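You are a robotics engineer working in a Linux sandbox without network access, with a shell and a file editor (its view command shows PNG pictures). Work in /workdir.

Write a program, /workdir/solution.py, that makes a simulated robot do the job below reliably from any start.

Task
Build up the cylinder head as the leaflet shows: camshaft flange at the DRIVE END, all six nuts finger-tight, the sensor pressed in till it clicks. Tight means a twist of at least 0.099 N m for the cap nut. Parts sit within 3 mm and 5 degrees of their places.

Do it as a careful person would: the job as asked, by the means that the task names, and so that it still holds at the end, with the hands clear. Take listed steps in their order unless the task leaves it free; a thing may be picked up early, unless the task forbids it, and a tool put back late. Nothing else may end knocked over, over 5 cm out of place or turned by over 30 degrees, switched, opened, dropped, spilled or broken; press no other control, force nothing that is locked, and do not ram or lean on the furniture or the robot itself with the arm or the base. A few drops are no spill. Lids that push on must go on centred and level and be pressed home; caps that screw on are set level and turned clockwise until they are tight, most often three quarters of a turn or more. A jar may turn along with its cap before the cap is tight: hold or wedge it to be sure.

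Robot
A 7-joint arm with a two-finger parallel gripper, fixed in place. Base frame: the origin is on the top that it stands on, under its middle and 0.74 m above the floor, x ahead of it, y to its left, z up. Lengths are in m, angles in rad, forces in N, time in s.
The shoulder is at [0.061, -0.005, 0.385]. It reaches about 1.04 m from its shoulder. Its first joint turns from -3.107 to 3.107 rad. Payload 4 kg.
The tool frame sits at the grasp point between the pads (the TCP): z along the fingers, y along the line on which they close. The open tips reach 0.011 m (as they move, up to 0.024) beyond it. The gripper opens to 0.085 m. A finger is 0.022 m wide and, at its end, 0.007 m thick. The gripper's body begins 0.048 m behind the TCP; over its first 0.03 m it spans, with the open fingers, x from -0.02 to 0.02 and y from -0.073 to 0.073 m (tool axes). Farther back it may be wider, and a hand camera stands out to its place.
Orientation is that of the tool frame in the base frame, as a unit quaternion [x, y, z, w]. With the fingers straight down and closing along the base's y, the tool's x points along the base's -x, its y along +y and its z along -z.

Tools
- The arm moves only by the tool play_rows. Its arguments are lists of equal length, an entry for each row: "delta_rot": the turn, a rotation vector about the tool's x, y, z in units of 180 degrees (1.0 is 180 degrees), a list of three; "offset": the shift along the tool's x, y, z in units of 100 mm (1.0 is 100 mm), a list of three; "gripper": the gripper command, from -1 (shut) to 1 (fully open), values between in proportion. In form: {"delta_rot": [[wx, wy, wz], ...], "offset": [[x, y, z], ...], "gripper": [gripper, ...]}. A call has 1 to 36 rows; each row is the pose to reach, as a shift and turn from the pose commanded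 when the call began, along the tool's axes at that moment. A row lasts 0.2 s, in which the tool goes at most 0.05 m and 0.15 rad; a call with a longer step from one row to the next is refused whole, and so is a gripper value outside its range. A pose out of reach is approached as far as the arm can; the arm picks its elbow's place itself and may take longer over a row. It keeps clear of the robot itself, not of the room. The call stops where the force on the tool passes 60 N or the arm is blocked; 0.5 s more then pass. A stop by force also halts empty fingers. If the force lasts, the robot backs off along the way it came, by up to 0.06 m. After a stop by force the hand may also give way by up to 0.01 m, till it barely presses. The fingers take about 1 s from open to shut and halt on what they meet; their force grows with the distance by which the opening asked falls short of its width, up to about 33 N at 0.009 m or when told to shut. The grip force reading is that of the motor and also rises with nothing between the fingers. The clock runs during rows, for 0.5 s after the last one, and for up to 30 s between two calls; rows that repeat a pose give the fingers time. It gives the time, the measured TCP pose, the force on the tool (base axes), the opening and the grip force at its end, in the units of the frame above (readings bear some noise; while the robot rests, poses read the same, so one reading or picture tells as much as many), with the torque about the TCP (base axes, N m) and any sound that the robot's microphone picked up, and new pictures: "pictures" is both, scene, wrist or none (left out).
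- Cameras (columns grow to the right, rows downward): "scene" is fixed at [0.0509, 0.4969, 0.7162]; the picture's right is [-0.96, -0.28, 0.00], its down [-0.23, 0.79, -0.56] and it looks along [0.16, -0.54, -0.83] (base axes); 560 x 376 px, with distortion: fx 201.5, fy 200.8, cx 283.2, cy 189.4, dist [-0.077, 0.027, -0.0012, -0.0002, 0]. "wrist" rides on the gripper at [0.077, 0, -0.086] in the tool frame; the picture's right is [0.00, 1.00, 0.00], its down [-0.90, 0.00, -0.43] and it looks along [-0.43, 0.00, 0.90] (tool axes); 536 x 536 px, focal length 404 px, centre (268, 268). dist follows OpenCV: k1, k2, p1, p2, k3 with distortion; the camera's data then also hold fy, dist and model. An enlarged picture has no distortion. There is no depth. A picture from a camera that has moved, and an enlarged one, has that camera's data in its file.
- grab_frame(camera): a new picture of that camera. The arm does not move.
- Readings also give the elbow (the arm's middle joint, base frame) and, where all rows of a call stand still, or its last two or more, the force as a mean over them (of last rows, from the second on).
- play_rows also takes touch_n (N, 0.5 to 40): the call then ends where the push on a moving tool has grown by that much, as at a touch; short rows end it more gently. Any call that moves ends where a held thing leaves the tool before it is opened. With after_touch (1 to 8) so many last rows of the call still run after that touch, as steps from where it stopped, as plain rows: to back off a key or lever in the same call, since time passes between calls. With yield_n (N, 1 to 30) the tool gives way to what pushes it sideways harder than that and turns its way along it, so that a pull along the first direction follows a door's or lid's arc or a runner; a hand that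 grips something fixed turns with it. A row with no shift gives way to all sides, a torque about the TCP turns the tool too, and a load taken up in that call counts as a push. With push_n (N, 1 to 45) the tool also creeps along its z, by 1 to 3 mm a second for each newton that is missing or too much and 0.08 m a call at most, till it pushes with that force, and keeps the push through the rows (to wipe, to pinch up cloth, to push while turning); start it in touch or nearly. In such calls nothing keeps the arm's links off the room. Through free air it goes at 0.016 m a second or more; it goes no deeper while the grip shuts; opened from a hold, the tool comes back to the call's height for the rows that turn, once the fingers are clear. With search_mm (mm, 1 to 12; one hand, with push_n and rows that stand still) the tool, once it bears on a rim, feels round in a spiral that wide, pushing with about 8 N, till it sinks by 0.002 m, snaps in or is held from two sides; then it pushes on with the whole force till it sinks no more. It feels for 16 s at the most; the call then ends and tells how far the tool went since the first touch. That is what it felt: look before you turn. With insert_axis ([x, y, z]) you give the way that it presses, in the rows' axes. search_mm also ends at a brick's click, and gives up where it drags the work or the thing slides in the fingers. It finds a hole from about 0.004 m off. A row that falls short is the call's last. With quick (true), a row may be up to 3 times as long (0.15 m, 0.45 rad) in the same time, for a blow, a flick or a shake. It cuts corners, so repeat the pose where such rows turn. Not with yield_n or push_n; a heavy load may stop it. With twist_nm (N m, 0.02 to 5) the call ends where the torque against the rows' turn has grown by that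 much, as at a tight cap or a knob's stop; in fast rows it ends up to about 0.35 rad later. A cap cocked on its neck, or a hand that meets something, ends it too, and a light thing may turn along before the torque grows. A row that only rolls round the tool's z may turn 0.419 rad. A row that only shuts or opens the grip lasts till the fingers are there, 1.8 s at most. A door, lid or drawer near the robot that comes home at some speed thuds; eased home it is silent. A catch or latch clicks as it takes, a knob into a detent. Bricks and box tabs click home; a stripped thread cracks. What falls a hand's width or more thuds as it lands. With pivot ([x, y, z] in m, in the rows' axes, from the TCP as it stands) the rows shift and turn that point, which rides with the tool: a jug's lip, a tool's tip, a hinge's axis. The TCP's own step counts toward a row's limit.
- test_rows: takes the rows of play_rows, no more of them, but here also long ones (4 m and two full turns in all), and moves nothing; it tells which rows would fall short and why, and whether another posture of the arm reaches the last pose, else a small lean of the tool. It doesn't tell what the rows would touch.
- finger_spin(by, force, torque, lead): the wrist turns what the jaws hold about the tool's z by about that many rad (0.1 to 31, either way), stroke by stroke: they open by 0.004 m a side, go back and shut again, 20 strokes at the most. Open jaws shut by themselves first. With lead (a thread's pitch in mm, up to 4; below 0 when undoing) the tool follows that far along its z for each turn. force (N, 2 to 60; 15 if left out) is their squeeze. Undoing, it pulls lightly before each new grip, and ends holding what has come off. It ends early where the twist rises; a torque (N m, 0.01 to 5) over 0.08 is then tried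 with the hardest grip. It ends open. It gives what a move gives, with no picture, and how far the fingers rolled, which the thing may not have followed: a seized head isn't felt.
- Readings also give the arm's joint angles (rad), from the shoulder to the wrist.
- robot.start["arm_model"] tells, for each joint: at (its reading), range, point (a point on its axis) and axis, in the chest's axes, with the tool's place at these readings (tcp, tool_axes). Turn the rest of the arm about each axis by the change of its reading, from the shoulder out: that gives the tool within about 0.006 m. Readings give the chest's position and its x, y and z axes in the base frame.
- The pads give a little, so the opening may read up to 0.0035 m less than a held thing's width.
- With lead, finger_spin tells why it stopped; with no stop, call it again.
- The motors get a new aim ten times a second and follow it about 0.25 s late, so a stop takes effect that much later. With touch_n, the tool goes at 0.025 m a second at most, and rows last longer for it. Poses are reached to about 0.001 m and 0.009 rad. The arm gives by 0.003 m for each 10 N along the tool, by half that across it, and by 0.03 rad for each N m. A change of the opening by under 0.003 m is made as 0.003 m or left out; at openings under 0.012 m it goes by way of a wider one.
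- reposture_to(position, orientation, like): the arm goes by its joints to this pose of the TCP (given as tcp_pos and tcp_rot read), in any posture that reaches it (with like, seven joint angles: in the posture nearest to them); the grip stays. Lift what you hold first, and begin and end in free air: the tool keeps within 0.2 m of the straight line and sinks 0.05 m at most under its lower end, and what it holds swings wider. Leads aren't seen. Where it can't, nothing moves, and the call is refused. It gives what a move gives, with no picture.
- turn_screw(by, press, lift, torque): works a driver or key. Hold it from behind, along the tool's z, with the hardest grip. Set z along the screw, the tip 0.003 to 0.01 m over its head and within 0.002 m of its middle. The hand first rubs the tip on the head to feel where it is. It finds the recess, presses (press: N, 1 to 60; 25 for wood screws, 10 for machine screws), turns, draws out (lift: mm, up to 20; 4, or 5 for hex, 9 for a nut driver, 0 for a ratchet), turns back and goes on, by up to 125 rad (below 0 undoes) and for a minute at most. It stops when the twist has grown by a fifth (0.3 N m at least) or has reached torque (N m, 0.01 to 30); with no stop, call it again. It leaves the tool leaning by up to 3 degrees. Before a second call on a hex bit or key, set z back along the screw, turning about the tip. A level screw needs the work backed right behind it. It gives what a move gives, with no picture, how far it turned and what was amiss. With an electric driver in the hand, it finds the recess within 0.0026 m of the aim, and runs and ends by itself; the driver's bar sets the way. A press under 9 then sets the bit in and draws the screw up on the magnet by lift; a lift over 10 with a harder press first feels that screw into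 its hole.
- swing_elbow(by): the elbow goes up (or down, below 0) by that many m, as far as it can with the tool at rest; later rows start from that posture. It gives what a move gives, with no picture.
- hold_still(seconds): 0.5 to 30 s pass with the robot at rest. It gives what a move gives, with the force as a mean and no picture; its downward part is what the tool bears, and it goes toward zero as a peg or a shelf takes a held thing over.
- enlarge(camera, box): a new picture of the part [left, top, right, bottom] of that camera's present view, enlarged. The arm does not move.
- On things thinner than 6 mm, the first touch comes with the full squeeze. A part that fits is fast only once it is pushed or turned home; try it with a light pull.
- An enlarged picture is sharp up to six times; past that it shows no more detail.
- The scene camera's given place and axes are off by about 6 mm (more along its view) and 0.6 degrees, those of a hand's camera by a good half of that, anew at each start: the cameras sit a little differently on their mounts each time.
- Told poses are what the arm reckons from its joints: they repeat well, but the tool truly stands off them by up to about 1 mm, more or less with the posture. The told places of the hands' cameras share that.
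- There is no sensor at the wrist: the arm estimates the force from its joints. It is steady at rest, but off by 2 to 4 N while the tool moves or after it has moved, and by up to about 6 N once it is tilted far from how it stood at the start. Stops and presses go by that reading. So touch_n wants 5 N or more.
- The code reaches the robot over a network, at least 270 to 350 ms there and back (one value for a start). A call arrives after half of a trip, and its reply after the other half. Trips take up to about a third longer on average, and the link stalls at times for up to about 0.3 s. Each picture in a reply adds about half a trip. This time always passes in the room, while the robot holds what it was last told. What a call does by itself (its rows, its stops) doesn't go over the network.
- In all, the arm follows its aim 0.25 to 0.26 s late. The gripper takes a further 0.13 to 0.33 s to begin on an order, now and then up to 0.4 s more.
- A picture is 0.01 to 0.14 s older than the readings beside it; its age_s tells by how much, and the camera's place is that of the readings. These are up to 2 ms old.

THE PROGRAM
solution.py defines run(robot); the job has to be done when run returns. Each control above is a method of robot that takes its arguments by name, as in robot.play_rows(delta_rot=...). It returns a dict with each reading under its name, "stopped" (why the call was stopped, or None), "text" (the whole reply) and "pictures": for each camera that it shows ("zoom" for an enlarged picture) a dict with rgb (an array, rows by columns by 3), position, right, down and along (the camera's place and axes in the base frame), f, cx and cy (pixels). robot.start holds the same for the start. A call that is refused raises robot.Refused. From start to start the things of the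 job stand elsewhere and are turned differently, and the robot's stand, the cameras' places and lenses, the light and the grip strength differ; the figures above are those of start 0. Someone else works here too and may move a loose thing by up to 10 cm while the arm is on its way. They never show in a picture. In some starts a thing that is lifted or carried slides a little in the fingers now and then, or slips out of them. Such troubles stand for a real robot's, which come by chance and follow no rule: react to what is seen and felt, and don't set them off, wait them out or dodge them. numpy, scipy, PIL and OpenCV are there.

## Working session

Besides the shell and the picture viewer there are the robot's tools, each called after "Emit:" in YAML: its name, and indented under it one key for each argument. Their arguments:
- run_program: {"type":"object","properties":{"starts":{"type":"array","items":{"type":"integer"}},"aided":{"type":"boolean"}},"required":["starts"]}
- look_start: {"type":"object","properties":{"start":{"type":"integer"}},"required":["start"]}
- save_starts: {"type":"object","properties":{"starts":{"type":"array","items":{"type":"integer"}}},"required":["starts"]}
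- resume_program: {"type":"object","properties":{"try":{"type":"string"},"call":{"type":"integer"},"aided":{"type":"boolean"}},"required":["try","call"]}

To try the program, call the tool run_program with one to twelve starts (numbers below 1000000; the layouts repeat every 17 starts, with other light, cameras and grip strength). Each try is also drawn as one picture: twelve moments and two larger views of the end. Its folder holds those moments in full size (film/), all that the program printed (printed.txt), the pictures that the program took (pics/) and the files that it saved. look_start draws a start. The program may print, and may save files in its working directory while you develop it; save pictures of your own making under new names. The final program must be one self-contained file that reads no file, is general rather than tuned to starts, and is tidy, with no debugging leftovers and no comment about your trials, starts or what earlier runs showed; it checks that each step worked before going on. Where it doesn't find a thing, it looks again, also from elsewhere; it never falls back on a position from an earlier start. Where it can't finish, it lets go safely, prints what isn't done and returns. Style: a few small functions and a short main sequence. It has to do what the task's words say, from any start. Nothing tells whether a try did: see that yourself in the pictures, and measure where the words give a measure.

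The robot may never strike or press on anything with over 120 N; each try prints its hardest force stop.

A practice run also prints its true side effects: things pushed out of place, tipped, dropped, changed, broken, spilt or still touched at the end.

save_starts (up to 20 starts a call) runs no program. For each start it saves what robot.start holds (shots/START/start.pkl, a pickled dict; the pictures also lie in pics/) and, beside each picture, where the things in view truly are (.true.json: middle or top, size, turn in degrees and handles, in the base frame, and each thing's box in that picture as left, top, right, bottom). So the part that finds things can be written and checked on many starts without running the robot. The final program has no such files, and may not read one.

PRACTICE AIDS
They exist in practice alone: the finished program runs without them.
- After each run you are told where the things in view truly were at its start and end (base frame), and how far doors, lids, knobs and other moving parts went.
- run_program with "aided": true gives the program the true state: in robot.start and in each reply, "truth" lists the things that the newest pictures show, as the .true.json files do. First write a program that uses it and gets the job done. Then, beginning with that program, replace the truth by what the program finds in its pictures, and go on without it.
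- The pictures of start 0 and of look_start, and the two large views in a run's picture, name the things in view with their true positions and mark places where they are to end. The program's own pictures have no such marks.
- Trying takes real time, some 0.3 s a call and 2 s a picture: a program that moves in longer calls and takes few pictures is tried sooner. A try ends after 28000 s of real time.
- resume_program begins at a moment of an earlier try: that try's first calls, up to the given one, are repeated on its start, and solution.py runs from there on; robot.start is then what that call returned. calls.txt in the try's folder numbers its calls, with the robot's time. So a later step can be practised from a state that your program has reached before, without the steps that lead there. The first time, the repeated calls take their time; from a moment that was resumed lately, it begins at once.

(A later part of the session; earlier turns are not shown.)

```bash
cd /workdir; ls; wc -l dev/src/*.py solution.py
```

```text
__pycache__
dev
pics
runs
shots
solution.py
start0
   174 dev/src/00_head.py
   269 dev/src/05_shapes.py
   144 dev/src/10_view.py
   242 dev/src/15_find.py
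   171 dev/src/20_arm.py
   189 dev/src/30_bench.py
   195 dev/src/40_plan.py
   171 dev/src/50_handle.py
    99 dev/src/55_finish.py
   118 dev/src/60_job.py
  1898 solution.py
  3670 total
```

```bash
cd /workdir; cat dev/src/60_job.py dev/stress.py; cat dev/build.sh
```

```text
# ---------------------------------------------------------------- the job

def next_part(arm, bench, kind):
    for _ in range(3):
        for thing in bench.loose:
            if thing.kind is kind:
                return thing
        search(arm, bench, kind)
    raise Failed(f"no {kind.name} is to be seen")


def move_part(arm, bench, kind, seat):
    """Take a part and leave it in its seat, or on the bench if it needs a new grip; tells whether it is in the seat."""
    thing = next_part(arm, bench, kind)
    move = approach(arm, bench, thing, seat.raised(0.008) if kind is NUT else seat)
    if move.width == 0:
        shove(arm, thing, move)
        return False
    grasp(arm, thing, move)
    bench.loose.remove(thing)
    arm.clicked = False
    try:
        (insert if move.final else set_aside)(arm, bench, kind, move)
        if move.final and kind is NUT:
            catch_thread(arm, bench, seat)
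    except Mishap as mishap:
        thing.pose = arm.pose @ move.hold.inverse()
        if holding(arm, move):
            print(f"{mishap}; putting it down")
            put_away(arm, bench, thing, move)
            move.final = False
        elif np.linalg.norm((thing.pose.pos - seat.pos)[:2]) > 0.015 or not move.final:
            raise Lost(f"the {kind.name} slipped out of the fingers", thing)
    let_go(arm, kind, move.width + 0.01)
    return move.final


def put_away(arm, bench, thing, move):
    """Put a held thing back on the bench; failing that, set it down where it is."""
    for aside in shift_moves(arm, bench, thing, [move], free_spots(arm, bench, thing))[:2]:
        with suppress(Mishap):
            if holding(arm, move):
                return set_aside(arm, bench, thing.kind, aside)
    if holding(arm, move):
        arm.feel(arm.aim.at_height(0))
    thing.pose = arm.pose @ move.hold.inverse()
    let_go(arm, thing.kind, move.width + 0.01)
    raise Lost(f"the {thing.kind.name} was let go on the way", thing)


def finish(arm, bench, kind, seat):
    """Fasten a part that has been put into its seat, and see that it is home."""
    if kind is NUT:
        screw_down(arm, bench, seat)
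    elif kind is SENSOR:
        press_home(arm, bench, seat)
    else:
        inspect(arm, bench, kind, seat)
    if kind is CAMSHAFT:
        check_flange(arm, bench, seat)
    bench.fitted.append(Thing(kind, seat))


def fit_part(arm, bench, kind, seat):
    """Bring a part of this kind into the seat and fasten it, mending what goes wrong on the way."""
    lost, placed, bench.mishaps = None, False, 0
    for _ in range(20):
        try:
            if lost:
                search(arm, bench, kind, lost)
                lost = None
            if placed:
                view_spot(arm, bench, seat.pos, 0.25)
            placed = placed or move_part(arm, bench, kind, seat)
            if placed:
                return finish(arm, bench, kind, seat)
        except Mishap as mishap:
            print(f"{mishap}; trying again")
            bench.mishaps += 1
            placed = placed and not isinstance(mishap, Loose)
            lost = mishap.thing if isinstance(mishap, Lost) else lost
            bench.loose = [thing for thing in bench.loose if thing is not lost]
            arm.play(straight(arm.aim, arm.aim.raised(HOVER)))
            arm.raise_elbow()
    raise Failed(f"the {kind.name} would not go into its place")


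def withdraw(arm):
    """Set down whatever the fingers still hold, and lift the hand clear."""
    if arm.opening == 0 and arm.width > 0.004:
        arm.feel(arm.aim.at_height(0))
        arm.grip(arm.width + 0.01)
    arm.play(straight(arm.aim, arm.aim.at_height(max(arm.aim.pos[2], 0.3))))


def steps():
    """The parts and their seats in the head's frame, in the leaflet's order."""
    yield from [(TAPPET, Pose([x, 0, DECK_Z - 0.003])) for x in BORES_X]
    yield CAMSHAFT, Pose([0, 0, SADDLE_Z], turn(Y * np.pi / 2))
    yield from [(CAP, Pose([x, 0, SADDLE_Z + 0.011])) for x in SADDLES_X]
    yield from [(NUT, Pose([x, y, NUT_TIGHT_Z])) for x in SADDLES_X for y in (-STUD_Y, STUD_Y)]
    yield SENSOR, Pose([*SENSOR_BORE, DECK_Z + 0.007])


def run(robot):
    arm, bench = Arm(robot), Bench()
    try:
        survey(arm, bench)
        for kind, seat in steps():
            fit_part(arm, bench, kind, bench.head @ seat)
        print("The cylinder head is built up.")
    except (Failed, Mishap) as reason:
        left = Counter(kind.name for kind, _ in list(steps())[len(bench.fitted):])
        print(f"Stopped: {reason}. Not fitted: {dict(left)}")
    with suppress(Mishap):
        withdraw(arm)


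# ---- development only: let go of parts on purpose to exercise the recovery
_SR=np.random.default_rng(); DROP=dict(row=None,n=0); CHANCE={'tappet':0.5,'bearing cap':0.8,'nut':0.65,'sensor':0.9,'camshaft':0.3}
_Spy=Spy
class Spy(_Spy):
    def __getattr__(s,name):
        f=_Spy.__getattr__(s,name)
        if name!='play_rows': return f
        def g(**kw):
            k=DROP['row']
            if k is None or 'touch_n' in kw or len(kw['gripper'])<6: return f(**kw)
            DROP['row']=None; n=len(kw['gripper']); k=3+int(k*(n-5))
            kw={a:b[:k+2] for a,b in kw.items()}; w=min(1,(s.last['width']+0.03)/0.0425-1)
            kw['gripper'][k-1:]=[w]*len(kw['gripper'][k-1:])
            f(**kw); r=dict(f(delta_rot=[[0,0,0]],offset=[[0,0,0]],gripper=[-1.0]))
            print(f'DROP {DROP["kind"]} row {k}/{n}',_mm(SEEN['bench'].head.inverse()(r['tcp_pos'])))
            r['stopped']='the held thing left the tool'; r['text']+='\nthe held thing left the tool'; DROP['n']+=1
            return r
        return g
_carry=carry
def carry(arm,bench,kind,move,goal):
    DROP['kind']=kind.name
    DROP['row']=_SR.random()**0.9 if DROP['n']==0 and _SR.random()<CHANCE[kind.name] else None
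    try: _carry(arm,bench,kind,move,goal)
    finally: DROP['row']=None
def true_strays(bench,kind,since):
    out={}
    for l in LOG[since:]:
        for t in l.get('truth') or []:
            p=np.array(t['centre'])
            if t['name'] in {'tappet':['bucket tappet'],'nut':['cap nut'],'sensor':['camshaft sensor']}.get(kind.name,[kind.name]):
                if not any(o.kind is kind and np.linalg.norm(o.pose.pos-p)<0.015 for o in bench.loose+bench.fitted): out[tuple(np.round(p,2))]=t
    return list(out.values())
_search=search
def search(arm,bench,kind,last=None):
    DROP['searches']+=1; n=len(LOG)
    if DROP['searches']>7 or last is None and DROP['wide']>0: raise Failed('gave up searching')
    DROP['wide']+=last is None
    _search(arm,bench,kind,last)
    DROP['strays']=true_strays(bench,kind,n)
    print(' strays',[(_mm(bench.head.inverse()(t['centre'])),round(t.get('tilt',0))) for t in DROP['strays']])
_fit_part=fit_part
def fit_part(arm,bench,kind,seat):
    DROP.update(n=0,searches=0,wide=0,strays=[]); n=len(LOG)
    if kind is NUT and any(abs(x-bench.head.inverse()(seat.pos)[0])<0.01 for x in DROP.get('nocap',[])): return
    try:
        _fit_part(arm,bench,kind,seat)
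        if kind is NUT: bench.fitted[-1].pose=seat.raised(0.0065)
        if DROP['n']: print('RECOVERED',kind.name,bench.mishaps)
    except Failed as e:
        print('GAVEUP',kind.name,e,[(_mm(bench.head.inverse()(t['centre'])),round(t.get('tilt',0))) for t in DROP['strays']],'pics',n,len(LOG))
        if kind is CAMSHAFT: raise
        if kind is CAP: DROP.setdefault('nocap',[]).append(bench.head.inverse()(seat.pos)[0])
        withdraw(arm)
        for t in DROP['strays'][-1:]:
            with suppress(Mishap): view_spot(arm,bench,np.array(t['centre']),0.28,3)
        bench.fitted.append(Thing(kind,seat))
def screw_down(arm,bench,seat):
    inspect(arm, bench, NUT, seat, 0.0101)
#!/bin/bash
cd /workdir; cat dev/src/*.py > solution.py
if [ -n "$1" ]; then cat dev/debug.py "$@" dev/quiet.py >> solution.py; fi
python3 -m py_compile solution.py && wc -l solution.py
```

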